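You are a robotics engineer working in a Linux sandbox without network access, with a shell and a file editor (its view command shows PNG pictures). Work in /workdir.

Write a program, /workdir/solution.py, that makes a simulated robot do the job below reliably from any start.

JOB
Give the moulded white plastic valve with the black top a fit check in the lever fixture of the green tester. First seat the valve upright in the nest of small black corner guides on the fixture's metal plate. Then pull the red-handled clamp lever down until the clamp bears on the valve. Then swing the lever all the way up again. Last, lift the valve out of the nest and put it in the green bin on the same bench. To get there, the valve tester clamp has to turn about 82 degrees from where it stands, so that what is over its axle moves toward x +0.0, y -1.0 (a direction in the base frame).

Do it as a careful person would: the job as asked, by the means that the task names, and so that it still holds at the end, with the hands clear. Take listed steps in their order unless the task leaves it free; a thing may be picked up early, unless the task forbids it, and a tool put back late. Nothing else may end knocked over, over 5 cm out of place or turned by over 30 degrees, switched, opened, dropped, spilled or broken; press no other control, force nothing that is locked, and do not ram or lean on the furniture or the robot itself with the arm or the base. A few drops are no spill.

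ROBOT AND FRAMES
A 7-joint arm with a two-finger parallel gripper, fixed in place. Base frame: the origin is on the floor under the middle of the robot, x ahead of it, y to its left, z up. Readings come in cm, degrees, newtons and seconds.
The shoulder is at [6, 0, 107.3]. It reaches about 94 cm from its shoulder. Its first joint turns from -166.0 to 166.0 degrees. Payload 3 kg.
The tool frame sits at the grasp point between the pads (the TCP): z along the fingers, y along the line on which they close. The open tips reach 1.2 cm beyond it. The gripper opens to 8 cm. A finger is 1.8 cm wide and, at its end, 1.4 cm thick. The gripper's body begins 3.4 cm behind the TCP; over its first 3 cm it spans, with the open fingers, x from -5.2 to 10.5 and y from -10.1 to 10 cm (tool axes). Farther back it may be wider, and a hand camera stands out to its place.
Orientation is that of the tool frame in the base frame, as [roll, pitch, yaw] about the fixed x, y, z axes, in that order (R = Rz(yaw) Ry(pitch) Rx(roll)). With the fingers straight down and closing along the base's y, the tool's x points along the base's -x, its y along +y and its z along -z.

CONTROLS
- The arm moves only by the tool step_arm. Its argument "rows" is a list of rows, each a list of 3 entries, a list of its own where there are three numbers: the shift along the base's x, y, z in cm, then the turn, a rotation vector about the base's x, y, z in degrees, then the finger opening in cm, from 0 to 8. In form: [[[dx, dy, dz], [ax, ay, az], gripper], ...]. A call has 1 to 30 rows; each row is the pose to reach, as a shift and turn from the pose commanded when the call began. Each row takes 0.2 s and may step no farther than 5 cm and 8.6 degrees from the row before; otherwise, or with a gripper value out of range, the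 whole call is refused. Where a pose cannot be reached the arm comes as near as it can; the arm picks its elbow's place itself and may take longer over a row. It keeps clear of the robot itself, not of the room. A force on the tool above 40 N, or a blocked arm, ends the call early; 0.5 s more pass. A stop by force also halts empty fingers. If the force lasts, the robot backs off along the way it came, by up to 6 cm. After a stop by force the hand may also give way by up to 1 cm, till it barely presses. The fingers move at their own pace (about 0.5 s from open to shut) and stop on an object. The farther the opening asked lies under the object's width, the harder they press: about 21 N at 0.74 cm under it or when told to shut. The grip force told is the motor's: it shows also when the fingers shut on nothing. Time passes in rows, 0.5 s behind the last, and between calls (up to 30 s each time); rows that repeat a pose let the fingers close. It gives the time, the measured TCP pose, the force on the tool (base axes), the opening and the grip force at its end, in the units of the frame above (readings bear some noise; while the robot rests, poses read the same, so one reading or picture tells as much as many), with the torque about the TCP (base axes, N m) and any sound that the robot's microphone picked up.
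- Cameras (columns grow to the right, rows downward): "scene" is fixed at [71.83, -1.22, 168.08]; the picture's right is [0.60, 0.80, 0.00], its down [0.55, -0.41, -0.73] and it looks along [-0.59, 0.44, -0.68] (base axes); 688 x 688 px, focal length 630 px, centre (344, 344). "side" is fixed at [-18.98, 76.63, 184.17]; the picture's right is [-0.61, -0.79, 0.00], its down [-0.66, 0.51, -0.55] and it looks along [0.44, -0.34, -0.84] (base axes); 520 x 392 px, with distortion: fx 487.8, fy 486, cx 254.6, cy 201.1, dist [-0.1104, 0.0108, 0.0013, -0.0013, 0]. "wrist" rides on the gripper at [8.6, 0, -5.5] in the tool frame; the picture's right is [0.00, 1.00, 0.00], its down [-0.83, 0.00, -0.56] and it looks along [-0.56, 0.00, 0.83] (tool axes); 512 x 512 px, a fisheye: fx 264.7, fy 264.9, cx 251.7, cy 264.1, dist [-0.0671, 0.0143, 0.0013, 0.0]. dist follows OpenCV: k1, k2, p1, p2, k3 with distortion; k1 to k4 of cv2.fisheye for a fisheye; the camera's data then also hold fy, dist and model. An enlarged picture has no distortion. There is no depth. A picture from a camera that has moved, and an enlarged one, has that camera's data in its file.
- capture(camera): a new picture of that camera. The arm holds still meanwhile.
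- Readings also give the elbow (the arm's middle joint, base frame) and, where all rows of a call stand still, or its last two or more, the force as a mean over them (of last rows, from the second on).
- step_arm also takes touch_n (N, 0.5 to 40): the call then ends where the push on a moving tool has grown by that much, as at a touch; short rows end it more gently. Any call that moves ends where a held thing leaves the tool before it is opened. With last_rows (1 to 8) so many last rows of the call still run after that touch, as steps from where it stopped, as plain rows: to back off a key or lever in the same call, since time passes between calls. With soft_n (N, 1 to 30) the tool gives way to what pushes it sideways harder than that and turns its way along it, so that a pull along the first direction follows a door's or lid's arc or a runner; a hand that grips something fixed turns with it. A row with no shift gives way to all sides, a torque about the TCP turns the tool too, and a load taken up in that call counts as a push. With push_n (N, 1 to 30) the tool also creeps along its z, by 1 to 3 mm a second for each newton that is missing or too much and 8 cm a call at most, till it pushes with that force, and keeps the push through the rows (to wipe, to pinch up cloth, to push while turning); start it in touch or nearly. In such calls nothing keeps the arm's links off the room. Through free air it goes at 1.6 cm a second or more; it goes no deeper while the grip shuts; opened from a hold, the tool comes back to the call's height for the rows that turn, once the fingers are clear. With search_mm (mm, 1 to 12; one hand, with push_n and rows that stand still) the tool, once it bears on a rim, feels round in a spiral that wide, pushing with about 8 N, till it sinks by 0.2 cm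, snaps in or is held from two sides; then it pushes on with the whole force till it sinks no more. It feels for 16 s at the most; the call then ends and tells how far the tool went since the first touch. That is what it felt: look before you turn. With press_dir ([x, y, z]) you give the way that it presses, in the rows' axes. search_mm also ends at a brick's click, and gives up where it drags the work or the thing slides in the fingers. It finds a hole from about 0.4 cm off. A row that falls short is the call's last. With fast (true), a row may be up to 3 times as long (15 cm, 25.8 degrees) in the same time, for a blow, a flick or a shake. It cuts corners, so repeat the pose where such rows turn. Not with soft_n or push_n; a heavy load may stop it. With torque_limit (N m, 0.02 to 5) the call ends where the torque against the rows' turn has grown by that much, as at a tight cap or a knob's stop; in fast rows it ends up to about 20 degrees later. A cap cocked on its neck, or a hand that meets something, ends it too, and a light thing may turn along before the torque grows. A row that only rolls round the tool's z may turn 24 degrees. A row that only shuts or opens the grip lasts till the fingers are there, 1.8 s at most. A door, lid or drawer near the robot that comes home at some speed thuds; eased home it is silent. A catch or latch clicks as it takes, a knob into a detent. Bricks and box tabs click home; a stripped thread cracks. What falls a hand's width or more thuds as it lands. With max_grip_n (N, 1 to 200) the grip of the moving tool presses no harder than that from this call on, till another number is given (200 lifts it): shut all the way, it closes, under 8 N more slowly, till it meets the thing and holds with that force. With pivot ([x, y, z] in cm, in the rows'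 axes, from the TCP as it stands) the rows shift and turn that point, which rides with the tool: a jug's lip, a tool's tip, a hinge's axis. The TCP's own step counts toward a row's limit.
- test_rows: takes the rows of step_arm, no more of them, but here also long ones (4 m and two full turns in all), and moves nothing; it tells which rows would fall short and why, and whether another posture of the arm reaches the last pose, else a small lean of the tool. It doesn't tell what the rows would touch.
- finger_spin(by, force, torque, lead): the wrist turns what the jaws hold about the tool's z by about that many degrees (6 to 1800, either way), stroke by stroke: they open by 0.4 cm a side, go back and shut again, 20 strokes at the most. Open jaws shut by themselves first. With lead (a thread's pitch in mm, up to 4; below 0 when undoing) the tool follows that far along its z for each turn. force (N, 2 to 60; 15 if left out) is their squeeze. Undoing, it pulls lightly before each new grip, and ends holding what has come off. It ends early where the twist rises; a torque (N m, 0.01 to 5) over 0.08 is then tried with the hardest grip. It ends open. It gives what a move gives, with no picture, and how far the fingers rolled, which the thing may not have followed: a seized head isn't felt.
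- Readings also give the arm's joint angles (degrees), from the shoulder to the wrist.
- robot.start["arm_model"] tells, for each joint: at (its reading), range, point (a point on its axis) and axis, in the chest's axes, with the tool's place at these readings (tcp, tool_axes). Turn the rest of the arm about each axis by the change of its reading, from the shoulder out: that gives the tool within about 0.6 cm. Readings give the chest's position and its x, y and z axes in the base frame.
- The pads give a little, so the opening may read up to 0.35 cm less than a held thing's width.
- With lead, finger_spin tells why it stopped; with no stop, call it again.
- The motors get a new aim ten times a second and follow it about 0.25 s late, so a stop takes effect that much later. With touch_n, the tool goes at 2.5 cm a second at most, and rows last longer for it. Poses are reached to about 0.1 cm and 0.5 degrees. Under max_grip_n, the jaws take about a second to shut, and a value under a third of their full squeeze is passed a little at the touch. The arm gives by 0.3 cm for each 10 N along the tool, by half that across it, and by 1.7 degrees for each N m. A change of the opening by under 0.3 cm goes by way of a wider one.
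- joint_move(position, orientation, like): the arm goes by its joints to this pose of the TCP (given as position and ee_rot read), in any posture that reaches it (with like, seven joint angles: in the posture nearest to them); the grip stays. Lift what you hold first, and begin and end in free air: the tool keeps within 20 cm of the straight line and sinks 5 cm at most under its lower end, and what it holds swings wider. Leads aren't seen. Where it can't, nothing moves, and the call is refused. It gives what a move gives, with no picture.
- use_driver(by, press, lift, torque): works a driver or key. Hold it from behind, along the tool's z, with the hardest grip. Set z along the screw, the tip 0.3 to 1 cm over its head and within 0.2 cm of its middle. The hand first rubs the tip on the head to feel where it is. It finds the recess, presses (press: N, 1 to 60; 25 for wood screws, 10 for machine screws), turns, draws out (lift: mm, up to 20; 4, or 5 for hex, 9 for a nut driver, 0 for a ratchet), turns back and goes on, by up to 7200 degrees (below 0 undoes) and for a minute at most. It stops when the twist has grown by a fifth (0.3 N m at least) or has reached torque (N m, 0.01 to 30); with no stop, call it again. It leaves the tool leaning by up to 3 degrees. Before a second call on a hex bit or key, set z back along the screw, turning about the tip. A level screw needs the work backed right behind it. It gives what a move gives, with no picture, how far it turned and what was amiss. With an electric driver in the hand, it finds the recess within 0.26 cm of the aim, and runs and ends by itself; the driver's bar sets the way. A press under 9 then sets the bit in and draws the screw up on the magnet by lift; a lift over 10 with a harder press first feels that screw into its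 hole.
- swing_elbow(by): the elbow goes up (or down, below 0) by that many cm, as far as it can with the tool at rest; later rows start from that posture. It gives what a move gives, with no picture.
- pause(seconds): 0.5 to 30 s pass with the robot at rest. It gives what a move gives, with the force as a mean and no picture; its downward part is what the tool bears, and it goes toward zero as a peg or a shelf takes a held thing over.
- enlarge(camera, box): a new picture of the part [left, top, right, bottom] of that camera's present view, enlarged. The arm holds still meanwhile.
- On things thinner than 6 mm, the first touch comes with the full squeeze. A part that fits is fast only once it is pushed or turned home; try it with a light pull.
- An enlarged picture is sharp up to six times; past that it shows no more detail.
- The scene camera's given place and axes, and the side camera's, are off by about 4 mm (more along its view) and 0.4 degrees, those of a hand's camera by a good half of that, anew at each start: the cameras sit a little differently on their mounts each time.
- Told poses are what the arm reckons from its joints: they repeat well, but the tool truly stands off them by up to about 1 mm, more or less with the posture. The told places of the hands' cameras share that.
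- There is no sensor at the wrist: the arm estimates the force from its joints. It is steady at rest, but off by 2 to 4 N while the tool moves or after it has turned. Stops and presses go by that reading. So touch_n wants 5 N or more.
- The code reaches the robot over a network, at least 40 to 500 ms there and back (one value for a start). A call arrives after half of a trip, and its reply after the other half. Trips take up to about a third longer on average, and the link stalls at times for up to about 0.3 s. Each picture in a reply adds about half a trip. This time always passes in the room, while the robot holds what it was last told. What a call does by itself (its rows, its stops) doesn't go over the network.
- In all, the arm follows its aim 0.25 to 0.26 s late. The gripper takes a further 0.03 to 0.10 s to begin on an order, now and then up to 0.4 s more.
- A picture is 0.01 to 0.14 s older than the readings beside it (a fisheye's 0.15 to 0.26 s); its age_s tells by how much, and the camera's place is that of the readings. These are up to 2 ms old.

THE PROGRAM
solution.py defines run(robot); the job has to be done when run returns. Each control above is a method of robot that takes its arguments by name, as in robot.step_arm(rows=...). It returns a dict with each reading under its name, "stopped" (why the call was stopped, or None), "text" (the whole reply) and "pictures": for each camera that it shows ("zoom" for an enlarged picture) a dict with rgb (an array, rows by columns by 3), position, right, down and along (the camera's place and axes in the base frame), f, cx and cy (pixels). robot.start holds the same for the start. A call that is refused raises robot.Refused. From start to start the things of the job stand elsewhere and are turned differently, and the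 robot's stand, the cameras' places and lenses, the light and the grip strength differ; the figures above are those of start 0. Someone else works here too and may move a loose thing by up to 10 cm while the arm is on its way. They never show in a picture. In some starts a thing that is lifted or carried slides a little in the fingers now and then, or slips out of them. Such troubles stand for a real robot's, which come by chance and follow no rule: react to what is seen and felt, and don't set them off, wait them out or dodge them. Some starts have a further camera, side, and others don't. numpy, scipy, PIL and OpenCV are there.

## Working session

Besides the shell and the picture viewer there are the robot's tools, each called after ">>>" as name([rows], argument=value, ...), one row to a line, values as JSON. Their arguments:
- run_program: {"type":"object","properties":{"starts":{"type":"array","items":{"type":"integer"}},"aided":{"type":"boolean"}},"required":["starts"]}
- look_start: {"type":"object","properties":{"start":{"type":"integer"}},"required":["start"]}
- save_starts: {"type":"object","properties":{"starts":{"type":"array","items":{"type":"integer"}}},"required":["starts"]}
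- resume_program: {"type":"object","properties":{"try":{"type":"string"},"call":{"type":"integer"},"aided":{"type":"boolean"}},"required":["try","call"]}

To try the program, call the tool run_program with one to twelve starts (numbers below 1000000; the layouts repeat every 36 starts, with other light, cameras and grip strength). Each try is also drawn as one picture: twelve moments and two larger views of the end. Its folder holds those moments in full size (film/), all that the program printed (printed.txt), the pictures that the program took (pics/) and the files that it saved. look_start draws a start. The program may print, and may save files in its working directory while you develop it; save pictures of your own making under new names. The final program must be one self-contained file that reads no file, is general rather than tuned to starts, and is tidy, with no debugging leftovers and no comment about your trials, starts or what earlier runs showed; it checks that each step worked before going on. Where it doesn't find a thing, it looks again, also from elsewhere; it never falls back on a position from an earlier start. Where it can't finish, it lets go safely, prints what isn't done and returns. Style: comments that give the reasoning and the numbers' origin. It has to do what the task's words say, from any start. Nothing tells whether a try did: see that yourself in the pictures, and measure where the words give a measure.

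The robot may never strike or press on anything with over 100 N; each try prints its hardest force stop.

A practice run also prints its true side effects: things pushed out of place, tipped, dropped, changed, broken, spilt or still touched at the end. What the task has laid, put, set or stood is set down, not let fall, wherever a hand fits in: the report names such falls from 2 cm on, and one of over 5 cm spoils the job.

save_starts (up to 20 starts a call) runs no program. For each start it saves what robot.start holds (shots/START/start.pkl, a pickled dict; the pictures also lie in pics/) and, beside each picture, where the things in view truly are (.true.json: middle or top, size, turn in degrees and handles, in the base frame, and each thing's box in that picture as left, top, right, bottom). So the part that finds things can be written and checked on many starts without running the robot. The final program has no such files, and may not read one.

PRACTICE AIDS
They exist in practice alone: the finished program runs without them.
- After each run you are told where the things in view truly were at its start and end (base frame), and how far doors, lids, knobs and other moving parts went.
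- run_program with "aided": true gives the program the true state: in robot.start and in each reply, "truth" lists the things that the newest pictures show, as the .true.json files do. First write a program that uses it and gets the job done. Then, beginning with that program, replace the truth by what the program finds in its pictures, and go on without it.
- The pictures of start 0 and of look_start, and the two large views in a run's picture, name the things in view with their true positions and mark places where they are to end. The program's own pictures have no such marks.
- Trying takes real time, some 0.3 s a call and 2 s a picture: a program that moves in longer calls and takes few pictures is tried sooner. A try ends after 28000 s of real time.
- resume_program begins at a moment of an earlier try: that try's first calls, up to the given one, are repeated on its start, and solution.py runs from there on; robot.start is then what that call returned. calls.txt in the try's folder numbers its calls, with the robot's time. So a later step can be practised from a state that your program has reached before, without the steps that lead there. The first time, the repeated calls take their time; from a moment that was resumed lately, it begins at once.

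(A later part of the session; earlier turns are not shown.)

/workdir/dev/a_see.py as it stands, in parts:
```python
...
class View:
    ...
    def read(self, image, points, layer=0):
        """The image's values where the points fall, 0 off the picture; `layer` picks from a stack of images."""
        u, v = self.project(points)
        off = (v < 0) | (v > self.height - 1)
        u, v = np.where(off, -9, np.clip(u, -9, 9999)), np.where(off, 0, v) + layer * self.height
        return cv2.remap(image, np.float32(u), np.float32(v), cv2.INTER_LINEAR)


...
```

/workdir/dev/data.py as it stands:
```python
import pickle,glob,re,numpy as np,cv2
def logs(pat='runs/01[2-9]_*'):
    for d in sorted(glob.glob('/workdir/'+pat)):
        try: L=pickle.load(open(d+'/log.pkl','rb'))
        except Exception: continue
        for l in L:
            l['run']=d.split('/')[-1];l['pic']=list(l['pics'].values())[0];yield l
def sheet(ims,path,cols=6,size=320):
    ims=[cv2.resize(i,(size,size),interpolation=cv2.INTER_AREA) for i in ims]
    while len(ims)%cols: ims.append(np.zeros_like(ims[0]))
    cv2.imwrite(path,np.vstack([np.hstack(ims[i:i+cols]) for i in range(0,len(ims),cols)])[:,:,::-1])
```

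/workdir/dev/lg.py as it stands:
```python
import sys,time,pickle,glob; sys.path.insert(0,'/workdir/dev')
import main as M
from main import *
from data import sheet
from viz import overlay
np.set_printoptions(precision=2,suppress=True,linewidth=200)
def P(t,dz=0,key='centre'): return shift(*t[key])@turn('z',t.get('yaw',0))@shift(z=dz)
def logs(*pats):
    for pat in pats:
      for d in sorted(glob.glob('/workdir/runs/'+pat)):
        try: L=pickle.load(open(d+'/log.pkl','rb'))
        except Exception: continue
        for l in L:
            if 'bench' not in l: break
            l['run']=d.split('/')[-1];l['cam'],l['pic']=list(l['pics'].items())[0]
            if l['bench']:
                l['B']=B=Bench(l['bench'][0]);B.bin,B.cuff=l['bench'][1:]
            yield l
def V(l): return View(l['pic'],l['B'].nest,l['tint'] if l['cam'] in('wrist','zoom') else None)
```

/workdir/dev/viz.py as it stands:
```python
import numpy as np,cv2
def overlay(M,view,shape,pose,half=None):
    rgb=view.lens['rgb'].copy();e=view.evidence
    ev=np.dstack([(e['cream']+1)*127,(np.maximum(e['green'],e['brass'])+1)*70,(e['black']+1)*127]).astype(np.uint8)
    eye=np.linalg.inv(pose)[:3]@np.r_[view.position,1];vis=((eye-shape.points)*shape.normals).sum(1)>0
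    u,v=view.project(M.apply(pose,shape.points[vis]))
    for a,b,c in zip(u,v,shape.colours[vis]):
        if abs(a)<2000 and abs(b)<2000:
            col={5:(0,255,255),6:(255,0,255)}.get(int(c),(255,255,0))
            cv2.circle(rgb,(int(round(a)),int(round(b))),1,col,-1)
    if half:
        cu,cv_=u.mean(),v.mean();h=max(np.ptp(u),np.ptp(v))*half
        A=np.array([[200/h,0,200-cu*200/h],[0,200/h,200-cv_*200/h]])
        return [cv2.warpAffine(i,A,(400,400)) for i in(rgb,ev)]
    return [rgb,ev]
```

>>> run_program(starts=[567890,86,87,88,89,90,91,92,93,94], aided=true)

```text
start 567890: the program ran to its end; ended at 255 s after 120 calls; force stops 0; side effects: none; picture: runs/035_start567890/film.png
truly, at the start (base frame, cm): solenoid valve middle [14.6, 30.1, 88.3], turned -129.0 degrees; valve tester nest top [20.0, 63.0, 87.0], turned 0.0 degrees; valve tester clamp middle [20.0, 69.5, 106.8], turned to 85.0 degrees (shut -3.0, open 85.0); parts bin middle [68.9, 45.9, 88.0], turned 150.0 degrees; hose cuff middle [12.8, 38.0, 87.7], turned 90.0 degrees; valve tester left sealing cup middle [13.0, 63.0, 88.7], slid to -0.0 (shut 0.0, open 2.6)
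truly, at the end (base frame, cm): solenoid valve middle [69.0, 46.0, 88.6], turned -31.0 degrees; valve tester nest top [20.0, 63.0, 87.0], turned 0.0 degrees; valve tester clamp middle [20.0, 69.5, 106.8], turned to 85.0 degrees (shut -3.0, open 85.0); parts bin middle [68.9, 45.9, 88.0], turned 150.0 degrees; valve tester start button middle [52.3, 55.4, 95.0], slid to -0.0 (shut 0.0, open 0.4); valve tester air dial middle [44.5, 54.9, 95.0], turned to 0.0 degrees (shut 0.0, open 120.0); valve tester power switch middle [36.7, 54.9, 95.0], turned to 90.0 degrees (shut 0.0, open 90.0)
truly, parts that move: valve tester clamp turns from -3 (shut) to 85 (open) degrees: 85 at the start, -0.7 to 85 on the way, 85 at the end; valve tester left sealing cup slides from 0 (shut) to 26 (open) mm: -0 at the start, -0 to -0 on the way, -0 at the end; valve tester power switch turns from 0 (shut) to 90 (open) degrees: 90 at the start, 90 to 90 on the way, 90 at the end; valve tester air dial turns from 0 (shut) to 120 (open) degrees: 0 at the start, 0 to 0 on the way, 0 at the end; valve tester right sealing cup slides from 0 (shut) to 26 (open) mm: -0 at the start, -0 to -0 on the way, -0 at the end; valve tester start button slides from 0 (shut) to 4 (open) mm: -0 at the start, -0 to -0 on the way, -0 at the end; valve bench top drawer slides from 0 (shut) to 382 (open) mm: 0 at the start, 0 to 0 on the way, 0 at the end; valve bench middle drawer slides from 0 (shut) to 382 (open) mm: 0 at the start, 0 to 0 on the way, 0 at the end
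   88 elbow [ 10.  -0.  65. 131.   7.  36. -20.] [ 10.  -0.  65. 131.   7.  36. -20.] 0.01 None
   96 elbow [ 13.   2.  64. 111.   8.  39. -19.] [ 13.   2.  64. 111.   8.  39. -19.] 0.01 None
  162 elbow [ -5.  -1.  80. 131.   8.  36. -21.] [ -5.  -1.  80. 131.   8.  36. -21.] 0.01 None
  174 elbow [-10.   9.  53. 100.  -8.  75. -46.] [-10.   9.  53. 100.  -8.  75. -46.] 0.02 None
  187 elbow [-46. -27. 119. 116.  41.  43. -40.] [-58. -20. 133. 117.  28.  38. -32.] 0.09 None
  253 elbow [-79. -12. 113. 100.  12.  75. -59.] [-111.   -6.  148.  100.    3.   74.  -54.] 0.06 None

start 86: the program ran to its end; ended at 173 s after 73 calls; force stops 0; side effects: none; picture: runs/035_start86/film.png
truly, at the start (base frame, cm): solenoid valve middle [17.3, 29.1, 88.3], turned 15.0 degrees; valve tester nest top [20.0, 63.0, 87.0], turned 0.0 degrees; valve tester clamp middle [20.0, 69.5, 106.8], turned to 85.0 degrees (shut -3.0, open 85.0); parts bin middle [56.3, 43.6, 88.0], turned 57.0 degrees
truly, at the end (base frame, cm): solenoid valve middle [20.3, 65.6, 88.7], turned 6.0 degrees; valve tester nest top [20.0, 63.0, 87.0], turned 0.0 degrees; valve tester clamp middle [20.0, 69.5, 106.8], turned to 85.0 degrees (shut -3.0, open 85.0); parts bin middle [56.3, 43.6, 88.0], turned 57.0 degrees; hose cuff middle [6.0, 34.6, 87.7], turned 90.0 degrees; valve tester power switch middle [36.7, 54.9, 95.0], turned to 90.0 degrees (shut 0.0, open 90.0); valve tester left sealing cup middle [13.0, 63.0, 88.7], slid to -0.0 (shut 0.0, open 2.6); valve tester right sealing cup middle [27.0, 63.0, 88.7], slid to -0.0 (shut 0.0, open 2.6); valve tester air dial middle [44.5, 54.9, 95.0], turned to 0.0 degrees (shut 0.0, open 120.0); valve tester start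 button middle [52.3, 55.4, 95.0], slid to -0.0 (shut 0.0, open 0.4)
truly, parts that move: valve tester clamp turns from -3 (shut) to 85 (open) degrees: 85 at the start, 85 to 85 on the way, 85 at the end; valve tester power switch turns from 0 (shut) to 90 (open) degrees: 90 at the start, 90 to 90 on the way, 90 at the end; valve tester air dial turns from 0 (shut) to 120 (open) degrees: 0 at the start, 0 to 0 on the way, 0 at the end; valve tester right sealing cup slides from 0 (shut) to 26 (open) mm: -0 at the start, -0 to -0 on the way, -0 at the end; valve tester left sealing cup slides from 0 (shut) to 26 (open) mm: -0 at the start, -0 to -0 on the way, -0 at the end; valve tester start button slides from 0 (shut) to 4 (open) mm: -0 at the start, -0 to -0 on the way, -0 at the end; valve bench top drawer slides from 0 (shut) to 382 (open) mm: 0 at the start, 0 to 0 on the way, 0 at the end; valve bench middle drawer slides from 0 (shut) to 382 (open) mm: 0 at the start, 0 to 0 on the way, 0 at the end
   24 grasp ('side -0 lean 14 at [0.  0.  1.5]', 68, 'skew', 30) 2
   65 STOP stopped in row 11: the held thing left the tool; the command [20.3 62.7 95.1]
   65 carry False 0.00 [ 0.  -0.5  8.1] yaw - [-0.4 -1.7 -0.9]
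   65 carry False 0.00 [ 0.  -0.5  8.1] yaw - [-0.4 -1.7 -0.9]
   65 carry False 0.00 [ 0.  -0.5  8.1] yaw - [-0.4 -1.7 -0.9]
   74 valve [0.74, 0.75] [0.5 2.8 1.6] yaw 7 tilt 90 err [0.4 0.4] 1 ttilt 90
   74 drag None
   74 valve [0.77, 0.81] [0.4 2.8 1.6] yaw 5 tilt 90 err [0.3 0.4] -1 ttilt 90
   87 valve [0.76, 0.77] [0.4 2.8 1.6] yaw 6 tilt 90 err [0.4 0.4] 1 ttilt 90
   87 drag None
   87 valve [0.61, 0.65] [0.4 2.8 1.6] yaw 8 tilt 90 err [0.4 0.4] 2 ttilt 90
  101 valve [0.76, 0.79] [0.4 2.8 1.6] yaw 5 tilt 90 err [0.3 0.4] -1 ttilt 90
  101 drag None
  101 valve [0.75, 0.78] [0.3 2.8 1.6] yaw 5 tilt 90 err [0.3 0.4] -1 ttilt 90
  115 valve [0.62, 0.64] [0.4 2.9 1.6] yaw 7 tilt 90 err [0.4 0.5] 1 ttilt 90
  115 drag None
  115 valve [0.56, 0.59] [0.4 2.9 1.6] yaw 7 tilt 90 err [0.4 0.4] 1 ttilt 90
  127 valve [0.77, 0.81] [0.3 2.8 1.6] yaw 5 tilt 90 err [0.3 0.4] -1 ttilt 90
  127 drag None
  127 valve [0.79, 0.81] [0.4 2.8 1.6] yaw 5 tilt 90 err [0.3 0.4] -1 ttilt 90
  141 valve [0.58, 0.62] [0.5 2.9 1.6] yaw 7 tilt 90 err [0.4 0.5] 1 ttilt 90
  141 drag None
  141 valve [0.54, 0.57] [0.5 2.9 1.6] yaw 7 tilt 90 err [0.4 0.5] 1 ttilt 90
  154 valve [0.78, 0.8] [0.3 2.8 1.6] yaw 5 tilt 90 err [0.3 0.3] -1 ttilt 90
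  154 drag None
  154 valve [0.73, 0.76] [0.3 2.8 1.6] yaw 5 tilt 90 err [0.2 0.3] -1 ttilt 90
  166 valve [0.76, 0.77] [0.5 2.9 1.6] yaw 7 tilt 90 err [0.4 0.4] 1 ttilt 90
  166 drag None
  166 valve [0.55, 0.59] [0.4 2.9 1.6] yaw 7 tilt 90 err [0.4 0.4] 1 ttilt 90
Stopped: the hand cannot take the valve, or cannot get it to its place. Not done: seat the valve in the nest; pull the clamp down on it; swing the lever up; put the valve in the bin.

start 87: the program ran to its end; ended at 208 s after 110 calls; force stops 0; side effects: none; picture: runs/035_start87/film.png
truly, at the start (base frame, cm): solenoid valve middle [22.3, 33.7, 88.3], turned -82.0 degrees; valve tester nest top [20.0, 63.0, 87.0], turned 0.0 degrees; valve tester clamp middle [20.0, 69.5, 106.8], turned to 85.0 degrees (shut -3.0, open 85.0); parts bin middle [41.3, 40.3, 88.0], turned -173.0 degrees; valve tester power switch middle [36.7, 54.9, 95.0], turned to 90.0 degrees (shut 0.0, open 90.0); valve tester air dial middle [44.5, 54.9, 95.0], turned to 0.0 degrees (shut 0.0, open 120.0); valve tester start button middle [52.3, 55.4, 95.0], slid to -0.0 (shut 0.0, open 0.4)
truly, at the end (base frame, cm): solenoid valve middle [41.2, 40.2, 88.6], turned -53.0 degrees; valve tester nest top [20.0, 63.0, 87.0], turned 0.0 degrees; valve tester clamp middle [20.0, 69.5, 106.8], turned to 85.0 degrees (shut -3.0, open 85.0); parts bin middle [41.3, 40.3, 88.0], turned -174.0 degrees; valve tester start button middle [52.3, 55.4, 95.0], slid to -0.0 (shut 0.0, open 0.4); valve tester air dial middle [44.5, 54.9, 95.0], turned to 0.0 degrees (shut 0.0, open 120.0); valve tester power switch middle [36.7, 54.9, 95.0], turned to 90.0 degrees (shut 0.0, open 90.0); valve tester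 right sealing cup middle [27.0, 63.0, 88.7], slid to -0.0 (shut 0.0, open 2.6)
truly, parts that move: valve tester clamp turns from -3 (shut) to 85 (open) degrees: 85 at the start, -0.7 to 85 on the way, 85 at the end; valve tester power switch turns from 0 (shut) to 90 (open) degrees: 90 at the start, 90 to 90 on the way, 90 at the end; valve tester air dial turns from 0 (shut) to 120 (open) degrees: 0 at the start, 0 to 0 on the way, 0 at the end; valve tester start button slides from 0 (shut) to 4 (open) mm: -0 at the start, -0 to -0 on the way, -0 at the end; valve tester right sealing cup slides from 0 (shut) to 26 (open) mm: -0 at the start, -0 to -0 on the way, -0 at the end; valve tester left sealing cup slides from 0 (shut) to 26 (open) mm: -0 at the start, -0 to -0 on the way, -0 at the end; valve bench top drawer slides from 0 (shut) to 382 (open) mm: 0 at the start, 0 to 0 on the way, 0 at the end; valve bench middle drawer slides from 0 (shut) to 382 (open) mm: 0 at the start, 0 to 0 on the way, 0 at the end
   32 pick False 6.01 [ 49. -28.  24. 165.  -2.  35.  64.] 0.81
   85 elbow [ 31.   0.  45. 112.  10.  39. -19.] [ 31.   0.  45. 112.  10.  39. -19.] 0.01 None
  144 elbow [ 27.  -1.  48. 132.   8.  36. -21.] [ 27.  -1.  48. 132.   8.  36. -21.] 0.01 None

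start 88: the program ran to its end; ended at 204 s after 95 calls; force stops 0; side effects: none; picture: runs/035_start88/film.png
truly, at the start (base frame, cm): solenoid valve middle [18.9, 33.0, 88.3], turned 178.0 degrees; valve tester nest top [25.0, 63.0, 87.0], turned 0.0 degrees; valve tester clamp middle [25.0, 69.5, 106.8], turned to 85.0 degrees (shut -3.0, open 85.0); parts bin middle [43.5, 38.8, 88.0], turned -164.0 degrees; valve tester power switch middle [41.7, 54.9, 95.0], turned to 90.0 degrees (shut 0.0, open 90.0); valve tester air dial middle [49.5, 54.9, 95.0], turned to 0.0 degrees (shut 0.0, open 120.0)
truly, at the end (base frame, cm): solenoid valve middle [43.1, 38.8, 88.6], turned 136.0 degrees; valve tester nest top [25.0, 63.0, 87.0], turned 0.0 degrees; valve tester clamp middle [25.0, 69.5, 106.8], turned to 85.0 degrees (shut -3.0, open 85.0); parts bin middle [43.5, 38.8, 88.0], turned -164.0 degrees; valve tester power switch middle [41.7, 54.9, 95.0], turned to 90.0 degrees (shut 0.0, open 90.0); valve tester air dial middle [49.5, 54.9, 95.0], turned to 0.0 degrees (shut 0.0, open 120.0); valve tester start button middle [57.3, 55.4, 95.0], slid to -0.0 (shut 0.0, open 0.4); valve tester right sealing cup middle [32.0, 63.0, 88.7], slid to -0.0 (shut 0.0, open 2.6); valve tester left sealing cup middle [18.0, 63.0, 88.7], slid to -0.0 (shut 0.0, open 2.6); hose cuff middle [7.1, 38.0, 87.7], turned 90.0 degrees
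truly, parts that move: valve tester clamp turns from -3 (shut) to 85 (open) degrees: 85 at the start, -0.7 to 85 on the way, 85 at the end; valve tester power switch turns from 0 (shut) to 90 (open) degrees: 90 at the start, 90 to 90 on the way, 90 at the end; valve tester air dial turns from 0 (shut) to 120 (open) degrees: 0 at the start, 0 to 0 on the way, 0 at the end; valve tester start button slides from 0 (shut) to 4 (open) mm: -0 at the start, -0 to -0 on the way, -0 at the end; valve tester right sealing cup slides from 0 (shut) to 26 (open) mm: -0 at the start, -0 to -0 on the way, -0 at the end; valve tester left sealing cup slides from 0 (shut) to 26 (open) mm: -0 at the start, -0 to -0 on the way, -0 at the end; valve bench top drawer slides from 0 (shut) to 382 (open) mm: 0 at the start, 0 to 0 on the way, 0 at the end; valve bench middle drawer slides from 0 (shut) to 382 (open) mm: 0 at the start, 0 to 0 on the way, 0 at the end
  116 SHORT [ 62.   0.   9. 136.  20.  24. -36.]  [-0.   0.3  0.6]

start 89: the program ran to its end; ended at 193 s after 102 calls; force stops 0; side effects: none; picture: runs/035_start89/film.png
truly, at the start (base frame, cm): solenoid valve middle [22.1, 29.3, 88.3], turned -20.0 degrees; valve tester nest top [20.0, 63.0, 87.0], turned 0.0 degrees; valve tester clamp middle [20.0, 69.5, 106.8], turned to 85.0 degrees (shut -3.0, open 85.0); parts bin middle [39.8, 45.1, 88.0], turned 3.0 degrees
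truly, at the end (base frame, cm): solenoid valve middle [40.0, 44.8, 88.6], turned -177.0 degrees; valve tester nest top [20.0, 63.0, 87.0], turned 0.0 degrees; valve tester clamp middle [20.0, 69.5, 106.8], turned to 85.0 degrees (shut -3.0, open 85.0); parts bin middle [39.8, 45.1, 88.0], turned 3.0 degrees; valve tester power switch middle [36.7, 54.9, 95.0], turned to 90.0 degrees (shut 0.0, open 90.0); valve tester air dial middle [44.5, 54.9, 95.0], turned to 0.0 degrees (shut 0.0, open 120.0); hose cuff middle [12.0, 38.0, 87.7], turned 90.0 degrees; valve tester start button middle [52.3, 55.4, 95.0], slid to -0.0 (shut 0.0, open 0.4); valve tester left sealing cup middle [13.0, 63.0, 88.7], slid to -0.0 (shut 0.0, open 2.6)
truly, parts that move: valve tester clamp turns from -3 (shut) to 85 (open) degrees: 85 at the start, -0.7 to 85 on the way, 85 at the end; valve tester power switch turns from 0 (shut) to 90 (open) degrees: 90 at the start, 90 to 90 on the way, 90 at the end; valve tester air dial turns from 0 (shut) to 120 (open) degrees: 0 at the start, 0 to 0 on the way, 0 at the end; valve tester right sealing cup slides from 0 (shut) to 26 (open) mm: -0 at the start, -0 to -0 on the way, -0 at the end; valve tester start button slides from 0 (shut) to 4 (open) mm: -0 at the start, -0 to -0 on the way, -0 at the end; valve tester left sealing cup slides from 0 (shut) to 26 (open) mm: -0 at the start, -0 to -0 on the way, -0 at the end; valve bench top drawer slides from 0 (shut) to 382 (open) mm: 0 at the start, 0 to 0 on the way, 0 at the end; valve bench middle drawer slides from 0 (shut) to 382 (open) mm: 0 at the start, 0 to 0 on the way, 0 at the end
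   46 loose [0.23, 0.0] bin [ 20.8 -26.3  -2. ] yaw 4 tilt 0 err [ 0.9 -8.4] 1 cuff [ -8.2 -25.3] MOVED
   46 loose [0.98, 0.07] bin [ 19.2 -18.   -2. ] yaw 4 tilt 0 err [-0.6 -0.2] 1 cuff [ -8.2 -25.3] MOVED

start 90: the program ran to its end; ended at 190 s after 91 calls; force stops 0; side effects: none; picture: runs/035_start90/film.png
truly, at the start (base frame, cm): solenoid valve middle [9.7, 38.9, 88.3], turned -122.0 degrees; valve tester nest top [20.0, 63.0, 87.0], turned 0.0 degrees; valve tester clamp middle [20.0, 69.5, 106.8], turned to 85.0 degrees (shut -3.0, open 85.0); parts bin middle [37.7, 36.7, 88.0], turned 164.0 degrees
truly, at the end (base frame, cm): solenoid valve middle [37.7, 36.6, 88.6], turned 164.0 degrees; valve tester nest top [20.0, 63.0, 87.0], turned 0.0 degrees; valve tester clamp middle [20.0, 69.5, 106.8], turned to 85.0 degrees (shut -3.0, open 85.0); parts bin middle [37.7, 36.7, 88.0], turned 164.0 degrees; valve tester power switch middle [36.7, 54.9, 95.0], turned to 90.0 degrees (shut 0.0, open 90.0); valve tester air dial middle [44.5, 54.9, 95.0], turned to 0.0 degrees (shut 0.0, open 120.0); valve tester start button middle [52.3, 55.4, 95.0], slid to -0.0 (shut 0.0, open 0.4); valve tester right sealing cup middle [27.0, 63.0, 88.7], slid to -0.0 (shut 0.0, open 2.6); valve tester left sealing cup middle [13.0, 63.0, 88.7], slid to -0.0 (shut 0.0, open 2.6); hose cuff middle [2.6, 38.0, 87.7], turned 90.0 degrees
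truly, parts that move: valve tester clamp turns from -3 (shut) to 85 (open) degrees: 85 at the start, -0.7 to 85 on the way, 85 at the end; valve tester power switch turns from 0 (shut) to 90 (open) degrees: 90 at the start, 90 to 90 on the way, 90 at the end; valve tester air dial turns from 0 (shut) to 120 (open) degrees: 0 at the start, 0 to 0 on the way, 0 at the end; valve tester start button slides from 0 (shut) to 4 (open) mm: -0 at the start, -0 to -0 on the way, -0 at the end; valve tester right sealing cup slides from 0 (shut) to 26 (open) mm: -0 at the start, -0 to -0 on the way, -0 at the end; valve tester left sealing cup slides from 0 (shut) to 26 (open) mm: -0 at the start, -0 to -0 on the way, -0 at the end; valve bench top drawer slides from 0 (shut) to 382 (open) mm: 0 at the start, 0 to 0 on the way, 0 at the end; valve bench middle drawer slides from 0 (shut) to 382 (open) mm: 0 at the start, 0 to 0 on the way, 0 at the end

start 91: the program ran to its end; ended at 226 s after 111 calls; force stops 0; side effects: none; picture: runs/035_start91/film.png
truly, at the start (base frame, cm): solenoid valve middle [18.0, 29.2, 88.3], turned -19.0 degrees; valve tester nest top [20.0, 63.0, 87.0], turned 0.0 degrees; valve tester clamp middle [20.0, 69.5, 106.8], turned to 85.0 degrees (shut -3.0, open 85.0); parts bin middle [60.1, 43.1, 88.0], turned -40.0 degrees
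truly, at the end (base frame, cm): solenoid valve middle [60.2, 43.3, 88.6], turned 139.0 degrees; valve tester nest top [20.0, 63.0, 87.0], turned 0.0 degrees; valve tester clamp middle [20.0, 69.5, 106.8], turned to 85.0 degrees (shut -3.0, open 85.0); parts bin middle [60.1, 43.1, 88.0], turned -40.0 degrees; valve tester start button middle [52.3, 55.4, 95.0], slid to -0.0 (shut 0.0, open 0.4); valve tester air dial middle [44.5, 54.9, 95.0], turned to 0.0 degrees (shut 0.0, open 120.0); valve tester power switch middle [36.7, 54.9, 95.0], turned to 90.0 degrees (shut 0.0, open 90.0); valve tester right sealing cup middle [27.0, 63.0, 88.7], slid to -0.0 (shut 0.0, open 2.6)
truly, parts that move: valve tester clamp turns from -3 (shut) to 85 (open) degrees: 85 at the start, -0.7 to 85 on the way, 85 at the end; valve tester power switch turns from 0 (shut) to 90 (open) degrees: 90 at the start, 90 to 90 on the way, 90 at the end; valve tester air dial turns from 0 (shut) to 120 (open) degrees: 0 at the start, 0 to 0 on the way, 0 at the end; valve tester start button slides from 0 (shut) to 4 (open) mm: -0 at the start, -0 to -0 on the way, -0 at the end; valve tester right sealing cup slides from 0 (shut) to 26 (open) mm: -0 at the start, -0 to -0 on the way, -0 at the end; valve tester left sealing cup slides from 0 (shut) to 26 (open) mm: -0 at the start, -0 to -0 on the way, -0 at the end; valve bench top drawer slides from 0 (shut) to 382 (open) mm: 0 at the start, 0 to 0 on the way, 0 at the end; valve bench middle drawer slides from 0 (shut) to 382 (open) mm: 0 at the start, 0 to 0 on the way, 0 at the end
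  126 SHORT [ 83.  -3.  -8. 140.  14.  21. -26.]  [0.  0.2 0.8]

start 92: the program ran to its end; ended at 193 s after 101 calls; force stops 0; side effects: none; picture: runs/035_start92/film.png
truly, at the start (base frame, cm): solenoid valve middle [20.6, 35.7, 88.3], turned -16.0 degrees; valve tester nest top [20.0, 63.0, 87.0], turned 0.0 degrees; valve tester clamp middle [20.0, 69.5, 106.8], turned to 85.0 degrees (shut -3.0, open 85.0); parts bin middle [42.4, 41.2, 88.0], turned -85.0 degrees; valve tester power switch middle [36.7, 54.9, 95.0], turned to 90.0 degrees (shut 0.0, open 90.0); valve tester air dial middle [44.5, 54.9, 95.0], turned to 0.0 degrees (shut 0.0, open 120.0); parts bin middle [14.7, 88.5, 149.2], turned -1.0 degrees; valve tester left sealing cup middle [13.0, 63.0, 88.7], slid to -0.0 (shut 0.0, open 2.6); valve tester right sealing cup middle [27.0, 63.0, 88.7], slid to -0.0 (shut 0.0, open 2.6)
truly, at the end (base frame, cm): solenoid valve middle [42.3, 41.1, 88.6], turned -26.0 degrees; valve tester nest top [20.0, 63.0, 87.0], turned 0.0 degrees; valve tester clamp middle [20.0, 69.5, 106.8], turned to 85.0 degrees (shut -3.0, open 85.0); parts bin middle [42.4, 41.2, 88.0], turned -85.0 degrees; valve tester start button middle [52.3, 55.4, 95.0], slid to -0.0 (shut 0.0, open 0.4); valve tester air dial middle [44.5, 54.9, 95.0], turned to 0.0 degrees (shut 0.0, open 120.0); valve tester power switch middle [36.7, 54.9, 95.0], turned to 90.0 degrees (shut 0.0, open 90.0); valve tester right sealing cup middle [27.0, 63.0, 88.7], slid to -0.0 (shut 0.0, open 2.6)
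truly, parts that move: valve tester clamp turns from -3 (shut) to 85 (open) degrees: 85 at the start, -0.7 to 85 on the way, 85 at the end; valve tester power switch turns from 0 (shut) to 90 (open) degrees: 90 at the start, 90 to 90 on the way, 90 at the end; valve tester air dial turns from 0 (shut) to 120 (open) degrees: 0 at the start, 0 to 0 on the way, 0 at the end; valve tester left sealing cup slides from 0 (shut) to 26 (open) mm: -0 at the start, -0 to -0 on the way, -0 at the end; valve tester right sealing cup slides from 0 (shut) to 26 (open) mm: -0 at the start, -0 to -0 on the way, -0 at the end; valve tester start button slides from 0 (shut) to 4 (open) mm: -0 at the start, -0 to -0 on the way, -0 at the end; valve bench top drawer slides from 0 (shut) to 382 (open) mm: 0 at the start, 0 to 0 on the way, 0 at the end; valve bench middle drawer slides from 0 (shut) to 382 (open) mm: 0 at the start, 0 to 0 on the way, 0 at the end
  105 SHORT [ 70.  -2.   5. 140.  16.  22. -28.]  [0.  0.2 0.8]

start 93: the program ran to its end; ended at 220 s after 105 calls; force stops 0; side effects: none; picture: runs/035_start93/film.png
truly, at the start (base frame, cm): solenoid valve middle [7.6, 29.4, 88.3], turned 117.0 degrees; valve tester nest top [25.0, 63.0, 87.0], turned 0.0 degrees; valve tester clamp middle [25.0, 69.5, 106.8], turned to 85.0 degrees (shut -3.0, open 85.0); parts bin middle [43.8, 38.4, 88.0], turned 110.0 degrees; hose cuff middle [6.8, 38.0, 87.7], turned 90.0 degrees
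truly, at the end (base frame, cm): solenoid valve middle [43.4, 38.4, 88.6], turned -10.0 degrees; valve tester nest top [25.0, 63.0, 87.0], turned 0.0 degrees; valve tester clamp middle [25.0, 69.5, 106.8], turned to 85.0 degrees (shut -3.0, open 85.0); parts bin middle [43.8, 38.4, 88.0], turned 110.0 degrees; valve tester power switch middle [41.7, 54.9, 95.0], turned to 90.0 degrees (shut 0.0, open 90.0); valve tester air dial middle [49.5, 54.9, 95.0], turned to 0.0 degrees (shut 0.0, open 120.0); valve tester start button middle [57.3, 55.4, 95.0], slid to -0.0 (shut 0.0, open 0.4); valve tester right sealing cup middle [32.0, 63.0, 88.7], slid to -0.0 (shut 0.0, open 2.6); valve tester left sealing cup middle [18.0, 63.0, 88.7], slid to -0.0 (shut 0.0, open 2.6); hose cuff middle [6.8, 38.0, 87.7], turned 90.0 degrees
truly, parts that move: valve tester clamp turns from -3 (shut) to 85 (open) degrees: 85 at the start, -0.7 to 85 on the way, 85 at the end; valve tester power switch turns from 0 (shut) to 90 (open) degrees: 90 at the start, 90 to 90 on the way, 90 at the end; valve tester air dial turns from 0 (shut) to 120 (open) degrees: 0 at the start, 0 to 0 on the way, 0 at the end; valve tester start button slides from 0 (shut) to 4 (open) mm: -0 at the start, -0 to -0 on the way, -0 at the end; valve tester right sealing cup slides from 0 (shut) to 26 (open) mm: -0 at the start, -0 to -0 on the way, -0 at the end; valve tester left sealing cup slides from 0 (shut) to 26 (open) mm: -0 at the start, -0 to -0 on the way, -0 at the end; valve bench top drawer slides from 0 (shut) to 382 (open) mm: 0 at the start, 0 to 0 on the way, 0 at the end; valve bench middle drawer slides from 0 (shut) to 382 (open) mm: 0 at the start, 0 to 0 on the way, 0 at the end
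   39 valve [0.18, 0.18, 0.31] None 
   39 pick False 6.01 [ 103.  -33.  -26.  164.   -2.   54. -122.] 1.25
  137 SHORT [ 89.  -0. -19. 136.  19.  24. -36.]  [-0.   0.3  0.6]

start 94: the program ran to its end; ended at 252 s after 125 calls; force stops 0; side effects: none; picture: runs/035_start94/film.png
truly, at the start (base frame, cm): solenoid valve middle [33.2, 36.2, 88.3], turned -155.0 degrees; valve tester nest top [25.0, 63.0, 87.0], turned 0.0 degrees; valve tester clamp middle [25.0, 69.5, 106.8], turned to 85.0 degrees (shut -3.0, open 85.0); parts bin middle [51.5, 42.9, 88.0], turned -169.0 degrees; hose cuff middle [22.7, 38.0, 87.7], turned 90.0 degrees
truly, at the end (base frame, cm): solenoid valve middle [51.1, 42.7, 88.6], turned 131.0 degrees; valve tester nest top [25.0, 63.0, 87.0], turned 0.0 degrees; valve tester clamp middle [25.0, 69.5, 106.8], turned to 85.0 degrees (shut -3.0, open 85.0); parts bin middle [51.5, 42.9, 88.0], turned -169.0 degrees; valve tester start button middle [57.3, 55.4, 95.0], slid to -0.0 (shut 0.0, open 0.4); valve tester air dial middle [49.5, 54.9, 95.0], turned to 0.0 degrees (shut 0.0, open 120.0); valve tester power switch middle [41.7, 54.9, 95.0], turned to 90.0 degrees (shut 0.0, open 90.0); hose cuff middle [22.7, 38.0, 87.7], turned 90.0 degrees; valve tester right sealing cup middle [32.0, 63.0, 88.7], slid to -0.0 (shut 0.0, open 2.6)
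truly, parts that move: valve tester clamp turns from -3 (shut) to 85 (open) degrees: 85 at the start, -0.7 to 85 on the way, 85 at the end; valve tester power switch turns from 0 (shut) to 90 (open) degrees: 90 at the start, 90 to 90 on the way, 90 at the end; valve tester air dial turns from 0 (shut) to 120 (open) degrees: 0 at the start, 0 to 0 on the way, 0 at the end; valve tester start button slides from 0 (shut) to 4 (open) mm: -0 at the start, -0 to -0 on the way, -0 at the end; valve tester right sealing cup slides from 0 (shut) to 26 (open) mm: -0 at the start, -0 to -0 on the way, -0 at the end; valve tester left sealing cup slides from 0 (shut) to 26 (open) mm: -0 at the start, -0 to -0 on the way, -0 at the end; valve bench top drawer slides from 0 (shut) to 382 (open) mm: 0 at the start, 0 to 0 on the way, 0 at the end; valve bench middle drawer slides from 0 (shut) to 382 (open) mm: 0 at the start, 0 to 0 on the way, 0 at the end
   55 STOP stopped in row 10: the held thing left the tool; the command [20.7 48.7 94.3]
   55 carry False 0.00 [ -4.1 -14.6   7.3] ya [-0.1  0.5  0.4]
   55 carry False 0.00 [ -4.1 -14.6   7.3] ya [-0.1  0.5  0.4]
   55 carry False 0.00 [ -4.1 -14.6   7.3] ya [-0.1  0.5  0.4]
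   81 pick False 6.02 [ 89.  -9. -18. 144.   8.  32. -34.] 0.00
```

```bash
cd /workdir; grep -v "  arc" runs/035_start86/trace.txt | cut -c1-160 | sed -n 5,26p; cat runs/035_start86/calls.txt | sed -n 20,45p | tr '\n' ';'; cd dev; cat > e38.py <<'EOF'
from lg import *
ims=[]
for l in logs('035_start86'):
    if 50<l['clock']<102 and l['cam']!='scene' and l['tag']!='look_from': ims.append(l['pic']['rgb'].copy())
ims.append(cv2.imread('/workdir/runs/035_start86/film.png')[600:1000,120:520,::-1].copy())
sheet(ims[-8:],'/tmp/s.png',4,450)
EOF
python3 e38.py
```

```text
   24 loose [0.93, 0.93, 0.92, 0.92] bin [ 36.3 -19.5  -2. ] yaw 58 tilt 0 err [0.3 0.1] 1 cuff [-14.1 -28.4] 
   24 valve [0.71, 0.73] [ -2.8 -33.8   1.3] yaw 16 tilt 0 err [0.1 0.2] 2
   24   short row 4, 5, 6, 7 (row 4: the arm would meet the robot's body; short by 0.4 cm and 19.0 degrees; another posture 
   24   short row 4, 5, 6, 7 (row 4: the arm would meet the robot's body; short by 2.8 cm and 17.0 degrees; another posture 
   24 grasp ('side -0 lean 14 at [0.  0.  1.5]', 68, 'skew', 30) 2
   36 elbow [ 82. -40. -27. 172.  -5.  42. -72.] [ 79. -39. -22. 172.  -0.  42. -76.] 0.04 None
   36 valve [0.75, 0.75] [ -2.9 -33.9   1.3] yaw 14 tilt 0 err [0.1 0.2] -1
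   46 pick True 4.21 [ 68. -30.  -4. 173.  20.  33. -86.] 5.89
   50 held [0.54, 0.53] fit [0.4 0.  0.7] side -0 lean 4 at  true [0.4 0.1 1.4] 1 tcp [ -4.3 -22.8   6.7]  
   56 held [0.56, 0.57] fit [0.3 0.1 0.7] side -0 lean -0 at true [0.4 0.  1.4] 0 tcp [ -2.1 -11.6   7.3]  
   65 STOP stopped in row 11: the held thing left the tool; the command [20.3 62.7 95.1]
   65 carry False 0.00 [ 0.  -0.5  8.1] yaw - [-0.4 -1.7 -0.9]
   65 carry False 0.00 [ 0.  -0.5  8.1] yaw - [-0.4 -1.7 -0.9]
   65 carry False 0.00 [ 0.  -0.5  8.1] yaw - [-0.4 -1.7 -0.9]
   74 joints [ 65. -17.  -3. 119.  -1.  78. -28.]
   74 loose [0.93, 0.93, 0.92, 0.92] bin [ 36.4 -19.5  -2. ] yaw 58 tilt 0 err [0.3 0.2] 1 cuff [-14.  -28.4] 
   74 valve [0.74, 0.75] [0.5 2.8 1.6] yaw 7 tilt 90 err [0.4 0.4] 1 ttilt 90
   74 grasp False 2
   74 grasp False 192
   74 grasp False 192
   74 drag None
   74 joints [ 65. -17.  -3. 119.  -1.  78. -28.]
20 45.9 s step_arm;21 46.2 s test_rows;22 49.5 s step_arm;23 49.8 s capture;24 50.6 s capture;25 53.1 s test_rows;26 56.3 s step_arm;27 56.6 s capture;28 57.4 s capture;29 60.8 s test_rows;30 64.8 s step_arm;31 66.2 s step_arm;32 67.8 s step_arm;33 73.1 s step_arm;34 74.4 s step_arm;35 74.6 s capture;36 76.0 s enlarge;37 80.0 s capture;38 81.2 s enlarge;39 87.3 s step_arm;40 87.5 s capture;41 88.9 s enlarge;42 92.5 s capture;43 94.0 s enlarge;44 100.9 s step_arm;45 101.1 s capture;
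```

View /tmp/s.png

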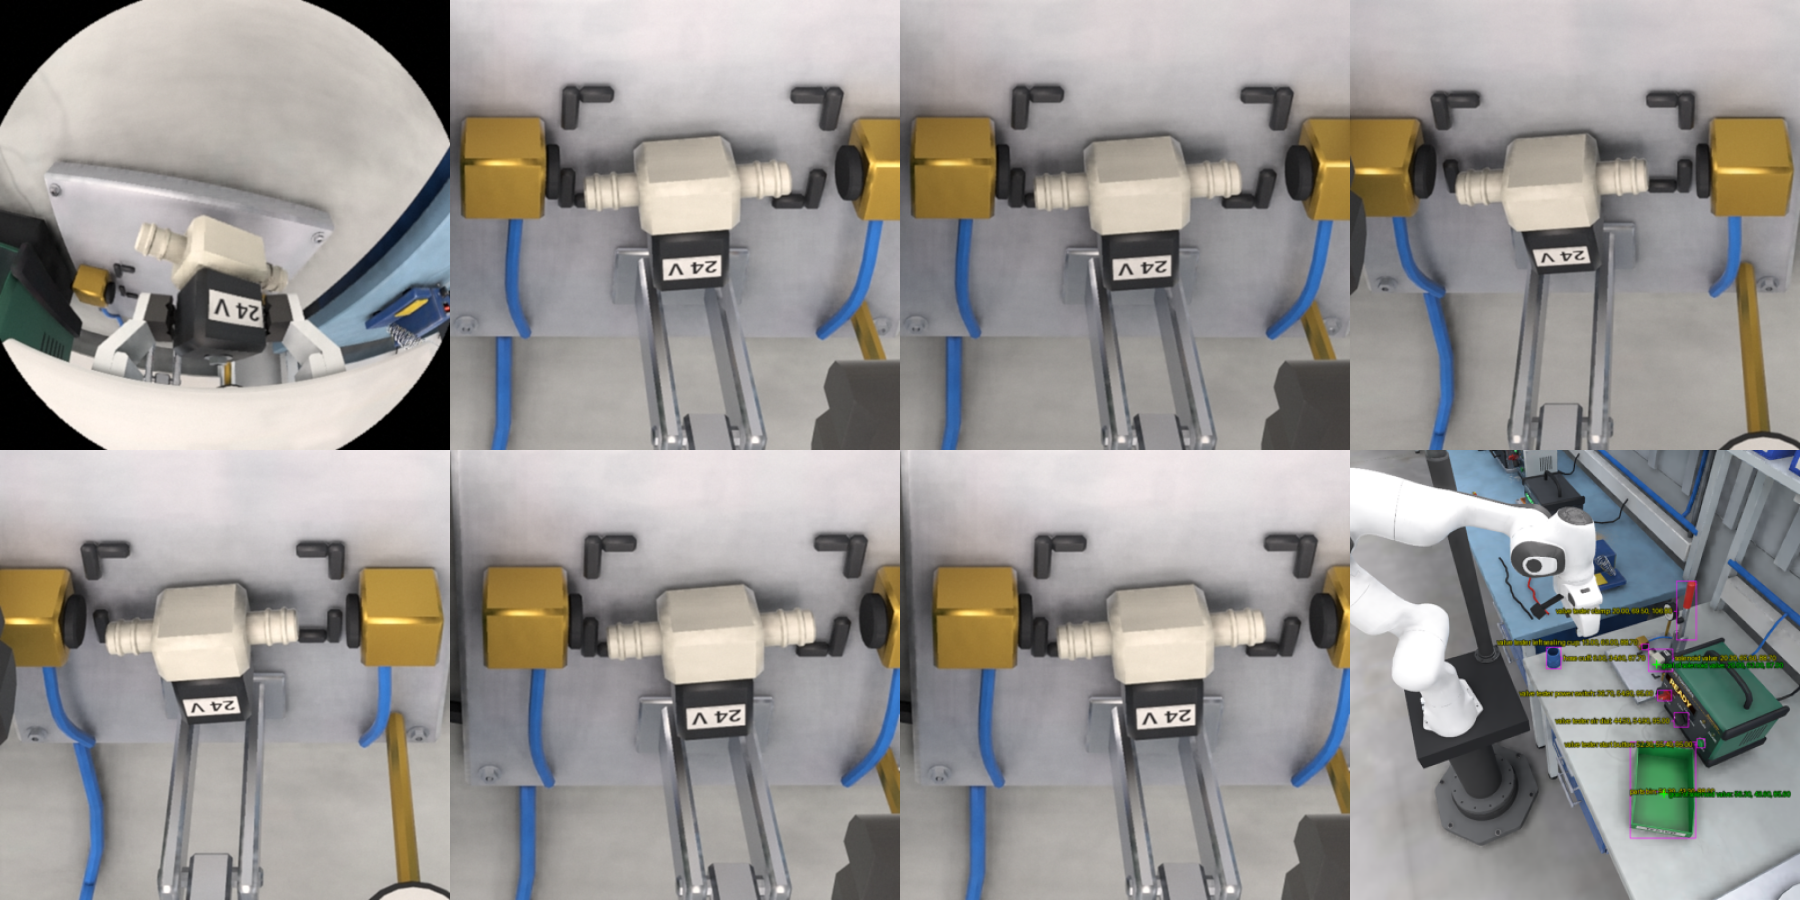

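```bash
cd /workdir && python3 - <<'EOF'
import glob,re
for d in sorted(glob.glob('runs/02*')+glob.glob('runs/03*')):
    try: L=open(d+'/trace.txt').read().splitlines()
    except: continue
    g=None
    for l in L:
        if ' grasp (' in l: g=l
        if ' pick ' in l and g and "'skew', 0" not in g and 'skew' in g and 'True' in l: print(d,g.strip()[:90],'|',l.strip()[:22])
EOF
cat dev/e24.py; cat dev/e22.py
```

```text
runs/022_start1 192 grasp ('side 180 lean 44 at [0.  0.5 2. ]', -138, 'skew', 30) 2 | 215 pick True 3.26 [13
runs/023_start27 183 grasp ('side 180 lean 28 at [0.  0.  1.5]', -12, 'skew', 30) 2 | 202 pick True 3.23 [ -
runs/027_start54 78 grasp ('side -0 lean 44 at [-0.  -0.5  2. ]', -118, 'skew', 30) 2 | 100 pick True 3.29 [ 6
runs/031_start64 31 grasp ('side -0 lean 14 at [0.  0.  1.5]', 63, 'skew', 15) 2 | 45 pick True 3.21 [ 36
runs/031_start66 156 grasp ('side 180 lean 28 at [0.  0.  1.5]', 9, 'skew', 15) 54 | 176 pick True 3.26 [-1
runs/031_start70 160 grasp ('side -0 lean 28 at [-0.  -0.3  2.1]', -20, 'skew', 30) 54 | 177 pick True 4.23 [13
runs/032_start78 156 grasp ('side 180 lean 14 at [0.  0.  1.5]', 5, 'skew', 15) 54 | 173 pick True 3.20 [ 7
runs/035_start86 24 grasp ('side -0 lean 14 at [0.  0.  1.5]', 68, 'skew', 30) 2 | 46 pick True 4.21 [ 68
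from e22 import *
class A:
    def reaches(s,*w): return all(-120<twist(p)<210 for p in w)
j=Job.__new__(Job);j.arm=A();j.barred=[]
out=[];T=[]
for B,vs in cases(40):
    j.bench=B;a=cover(B.maps(),vs,GRASPS);b=a.copy()
    for i in np.where(~a)[0]:
        j.valve=vs[i];t=time.time();b[i]=j.choose_drag() is not None;T.append(time.time()-t)
    l=inv(B.nest)@vs;inb=inside((inv(B.bin)@vs)[:,:2,3],BIN_FLOOR[:2])
    out+=list(np.c_[l[:,:2,3],l[:,2,2]>.9,inb,a,b])
R=np.array(out)
for name,m in (('upright',(R[:,2]==1)&(R[:,3]==0)),('lying',(R[:,2]==0)&(R[:,3]==0)),('upright in bin',(R[:,2]==1)&(R[:,3]==1)),('lying in bin',(R[:,2]==0)&(R[:,3]==1))):
    print(name,m.sum(),(1-R[m,4:].mean(0))*100)
print(R[(R[:,5]==0)][:40,:4].round().tolist(),np.mean(T),max(T))
from lg import *
import os
if not os.path.exists('benches.pkl'):
    Bs={}
    for l in logs('02[1457]_*'):
        if l['bench'] and l['B'].bin is not None and l['B'].cuff is not None: Bs[l['run']]=l['bench']
    pickle.dump(list(Bs.values()),open('benches.pkl','wb'))
benches=pickle.load(open('benches.pkl','rb'))
def cases(n=150,seed=0):
    rnd=np.random.default_rng(seed)
    for b in benches:
        B=Bench(b[0]);B.bin,B.cuff=b[1:]
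        boxes=[(B.nest,x) for x in FIXED]+[(B.bin,x) for x in (BIN_FLOOR,*BIN_WALLS)]+[(B.cuff,CUFF_BOX)]
        H=HeightMap(boxes);F=B.floors()
        bx=(inv(B.nest)@B.bin)[0,3]
        vs=np.array([B.nest@shift(rnd.uniform(-14,bx+4),rnd.uniform(-33,0))@turn('z',rnd.uniform(0,360))@RESTS[rnd.integers(3)] for _ in range(n)])
        vs=F.settle(vs); c=F.cells(vs[:,:3,3]); under=F.tops[c[:,1],c[:,0]]
        low=apply(vs,VALVE_HULL)[...,2].min(1)
        yield B,vs[(H.rise(vs,VALVE_HULL)<.01)&(abs(low-under)<.1)]
def cover(maps,vs,grasps,skews=SKEWS):
    ok=np.zeros(len(vs),bool)
    for c,g in grasps:
        for s in skews:
            i=np.where(~ok)[0]
            if len(i):
                p=moved(vs[i]@g,0,(0,0,s)); t=twist(p)
                ok[i]=np.isfinite(effort(maps,p))&(t>-125)
    return ok
if __name__=='__main__':
    more=[(0,g@shift(z=-.6)) for c,g in GRASPS[24:36]+GRASPS[96:108]]
    more=[(0,turn('z',s)@shift(z=1.5)@hand(l)@shift(z=-1.85)) for s in (0,180) for l in (80,-74,-90,90,95,-100)]
    length=[(0,turn('x',r)@shift(y=0)@turn('z',s)@hand(l)@shift(z=-d)) for r in (90,-90) for s in (90,270) for l in (0,14,-14,-30,28) for d in (0,.9,1.85)]
    out=[]
    for B,vs in cases():
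        maps=B.maps();a=cover(maps,vs,GRASPS)
        m2=B.maps()
        m2[-1].margin=.2
        b=a.copy();b[~a]=cover(m2,vs[~a],GRASPS+more)
        c=b.copy();c[~b]=cover(m2,vs[~b],[(0,g) for _,g in length],[0]) if (~b).any() else []
        l=inv(B.nest)@vs;inb=inside((inv(B.bin)@vs)[:,:2,3],BIN_FLOOR[:2])
        out+=list(np.c_[l[:,:2,3],l[:,2,2]>.9,inb,a,b,c])
    R=np.array(out);np.save('R22.npy',R)
    for name,m in (('upright',(R[:,2]==1)&(R[:,3]==0)),('lying',(R[:,2]==0)&(R[:,3]==0)),('upright in bin',(R[:,2]==1)&(R[:,3]==1)),('lying in bin',(R[:,2]==0)&(R[:,3]==1))):
        print(name,m.sum(),1-R[m,4:].mean(0))
    print(R[(R[:,5]==0)&(R[:,3]==0)][:40,[0,1,2,6]].round().tolist())
```

```bash
cd /workdir && grep -n swing_elbow runs/035_start567890/calls.txt | tr '\n' ';'; cat > solution.py <<'EOF'
import numpy as np
from scipy.spatial.transform import Rotation as R
def run(robot):
    r=robot.start
    def p(r): print(r.get('clock'),r['joint angles'],r['elbow'],r['position'],r['ee_rot'],r['stopped'])
    p(r)
    for _ in range(2):
        j=r['joint angles'];x,y,_z=r['position']
        like=[float(np.degrees(np.arctan2(y,x-6))),float(j[1]*np.cos(np.radians(j[2]))),0,j[3],0,j[5],j[6]]
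        print(like)
        try: r=robot.joint_move(position=r['position'],orientation=r['ee_rot'],like=like);p(r);print(r['text'][-300:])
        except robot.Refused as e: print('refused',e)
EOF
```

```text
14:14 39.3 s swing_elbow;41:41 88.4 s swing_elbow;44:44 96.2 s swing_elbow;74:74 162.0 s swing_elbow;78:78 173.6 s swing_elbow;83:83 186.9 s swing_elbow;118:118 253.1 s swing_elbow;
```

>>> resume_program(try="035_start567890", call=78)

```text
start 567890: the program ran to its end; ended at 178 s after 2 calls; force stops 0; side effects: none; picture: runs/036_start567890/film.png
truly, at the start (base frame, cm): solenoid valve middle [14.6, 30.1, 88.3], turned -129.0 degrees; valve tester nest top [20.0, 63.0, 87.0], turned 0.0 degrees; valve tester clamp middle [20.0, 69.5, 106.8], turned to 85.0 degrees (shut -3.0, open 85.0); parts bin middle [68.9, 45.9, 88.0], turned 150.0 degrees; hose cuff middle [12.8, 38.0, 87.7], turned 90.0 degrees; valve tester left sealing cup middle [13.0, 63.0, 88.7], slid to -0.0 (shut 0.0, open 2.6)
truly, at the end (base frame, cm): solenoid valve middle [20.0, 63.0, 90.3], turned 1.0 degrees; valve tester nest top [20.0, 63.0, 87.0], turned 0.0 degrees; valve tester clamp middle [20.0, 69.5, 106.8], turned to 85.0 degrees (shut -3.0, open 85.0); parts bin middle [68.9, 45.9, 88.0], turned 150.0 degrees; valve tester start button middle [52.3, 55.4, 95.0], slid to -0.0 (shut 0.0, open 0.4); valve tester air dial middle [44.5, 54.9, 95.0], turned to 0.0 degrees (shut 0.0, open 120.0); valve tester power switch middle [36.7, 54.9, 95.0], turned to 90.0 degrees (shut 0.0, open 90.0)
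truly, parts that move: valve tester clamp turns from -3 (shut) to 85 (open) degrees: 85 at the start, -0.7 to 85 on the way, 85 at the end; valve tester left sealing cup slides from 0 (shut) to 26 (open) mm: -0 at the start, -0 to -0 on the way, -0 at the end; valve tester power switch turns from 0 (shut) to 90 (open) degrees: 90 at the start, 90 to 90 on the way, 90 at the end; valve tester air dial turns from 0 (shut) to 120 (open) degrees: 0 at the start, 0 to 0 on the way, 0 at the end; valve tester right sealing cup slides from 0 (shut) to 26 (open) mm: -0 at the start, -0 to -0 on the way, -0 at the end; valve tester start button slides from 0 (shut) to 4 (open) mm: -0 at the start, -0 to -0 on the way, -0 at the end; valve bench top drawer slides from 0 (shut) to 382 (open) mm: 0 at the start, 0 to 0 on the way, 0 at the end; valve bench middle drawer slides from 0 (shut) to 382 (open) mm: 0 at the start, 0 to 0 on the way, 0 at the end
173.6 [-10.4, 9.1, 52.9, 99.6, -7.5, 75.1, -45.9] [16.9, 4.7, 137.71] [52.17, 37.29, 114.98] [180.0, -0.1, -90.0] None
[38.9266770111339, 5.4891926884820705, 0, 99.6, 0, 75.1, -45.9]
176.2 [35.0, 5.7, 4.2, 99.7, -0.6, 74.7, -50.6] [14.92, 7.0, 137.9] [52.17, 37.27, 114.97] [180.0, -0.2, -90.1] None
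t: [180.0, -0.2, -90.1]
contact_force: [-0.5, -1.2, 0.6]
wrist_torque: [0.22, -0.24, 0.04]
width: 5.99
grip_force: 0.0
joint angles: [35.0, 5.7, 4.2, 99.7, -0.6, 74.7, -50.6]
elbow: [14.92, 7.0, 137.9]
chest position: [-0.0, 0.0, 107.3]
chest axes: [[1.0, 0.0, 0.0], [0.0, 1.0, 0.0], [0.0, 0.0, 1.0]]
[38.91165289800578, 5.684692520179412, 0, 99.7, 0, 74.7, -50.6]
177.3 [34.9, 5.7, 4.3, 99.7, -0.6, 74.7, -50.6] [14.92, 7.0, 137.9] [52.17, 37.27, 114.96] [180.0, -0.2, -90.1] None
ot: [180.0, -0.2, -90.1]
contact_force: [-0.5, -1.3, 0.8]
wrist_torque: [0.26, -0.2, 0.06]
width: 5.99
grip_force: 0.0
joint angles: [34.9, 5.7, 4.3, 99.7, -0.6, 74.7, -50.6]
elbow: [14.92, 7.0, 137.9]
chest position: [-0.0, 0.0, 107.3]
chest axes: [[1.0, 0.0, 0.0], [0.0, 1.0, 0.0], [0.0, 0.0, 1.0]]
```

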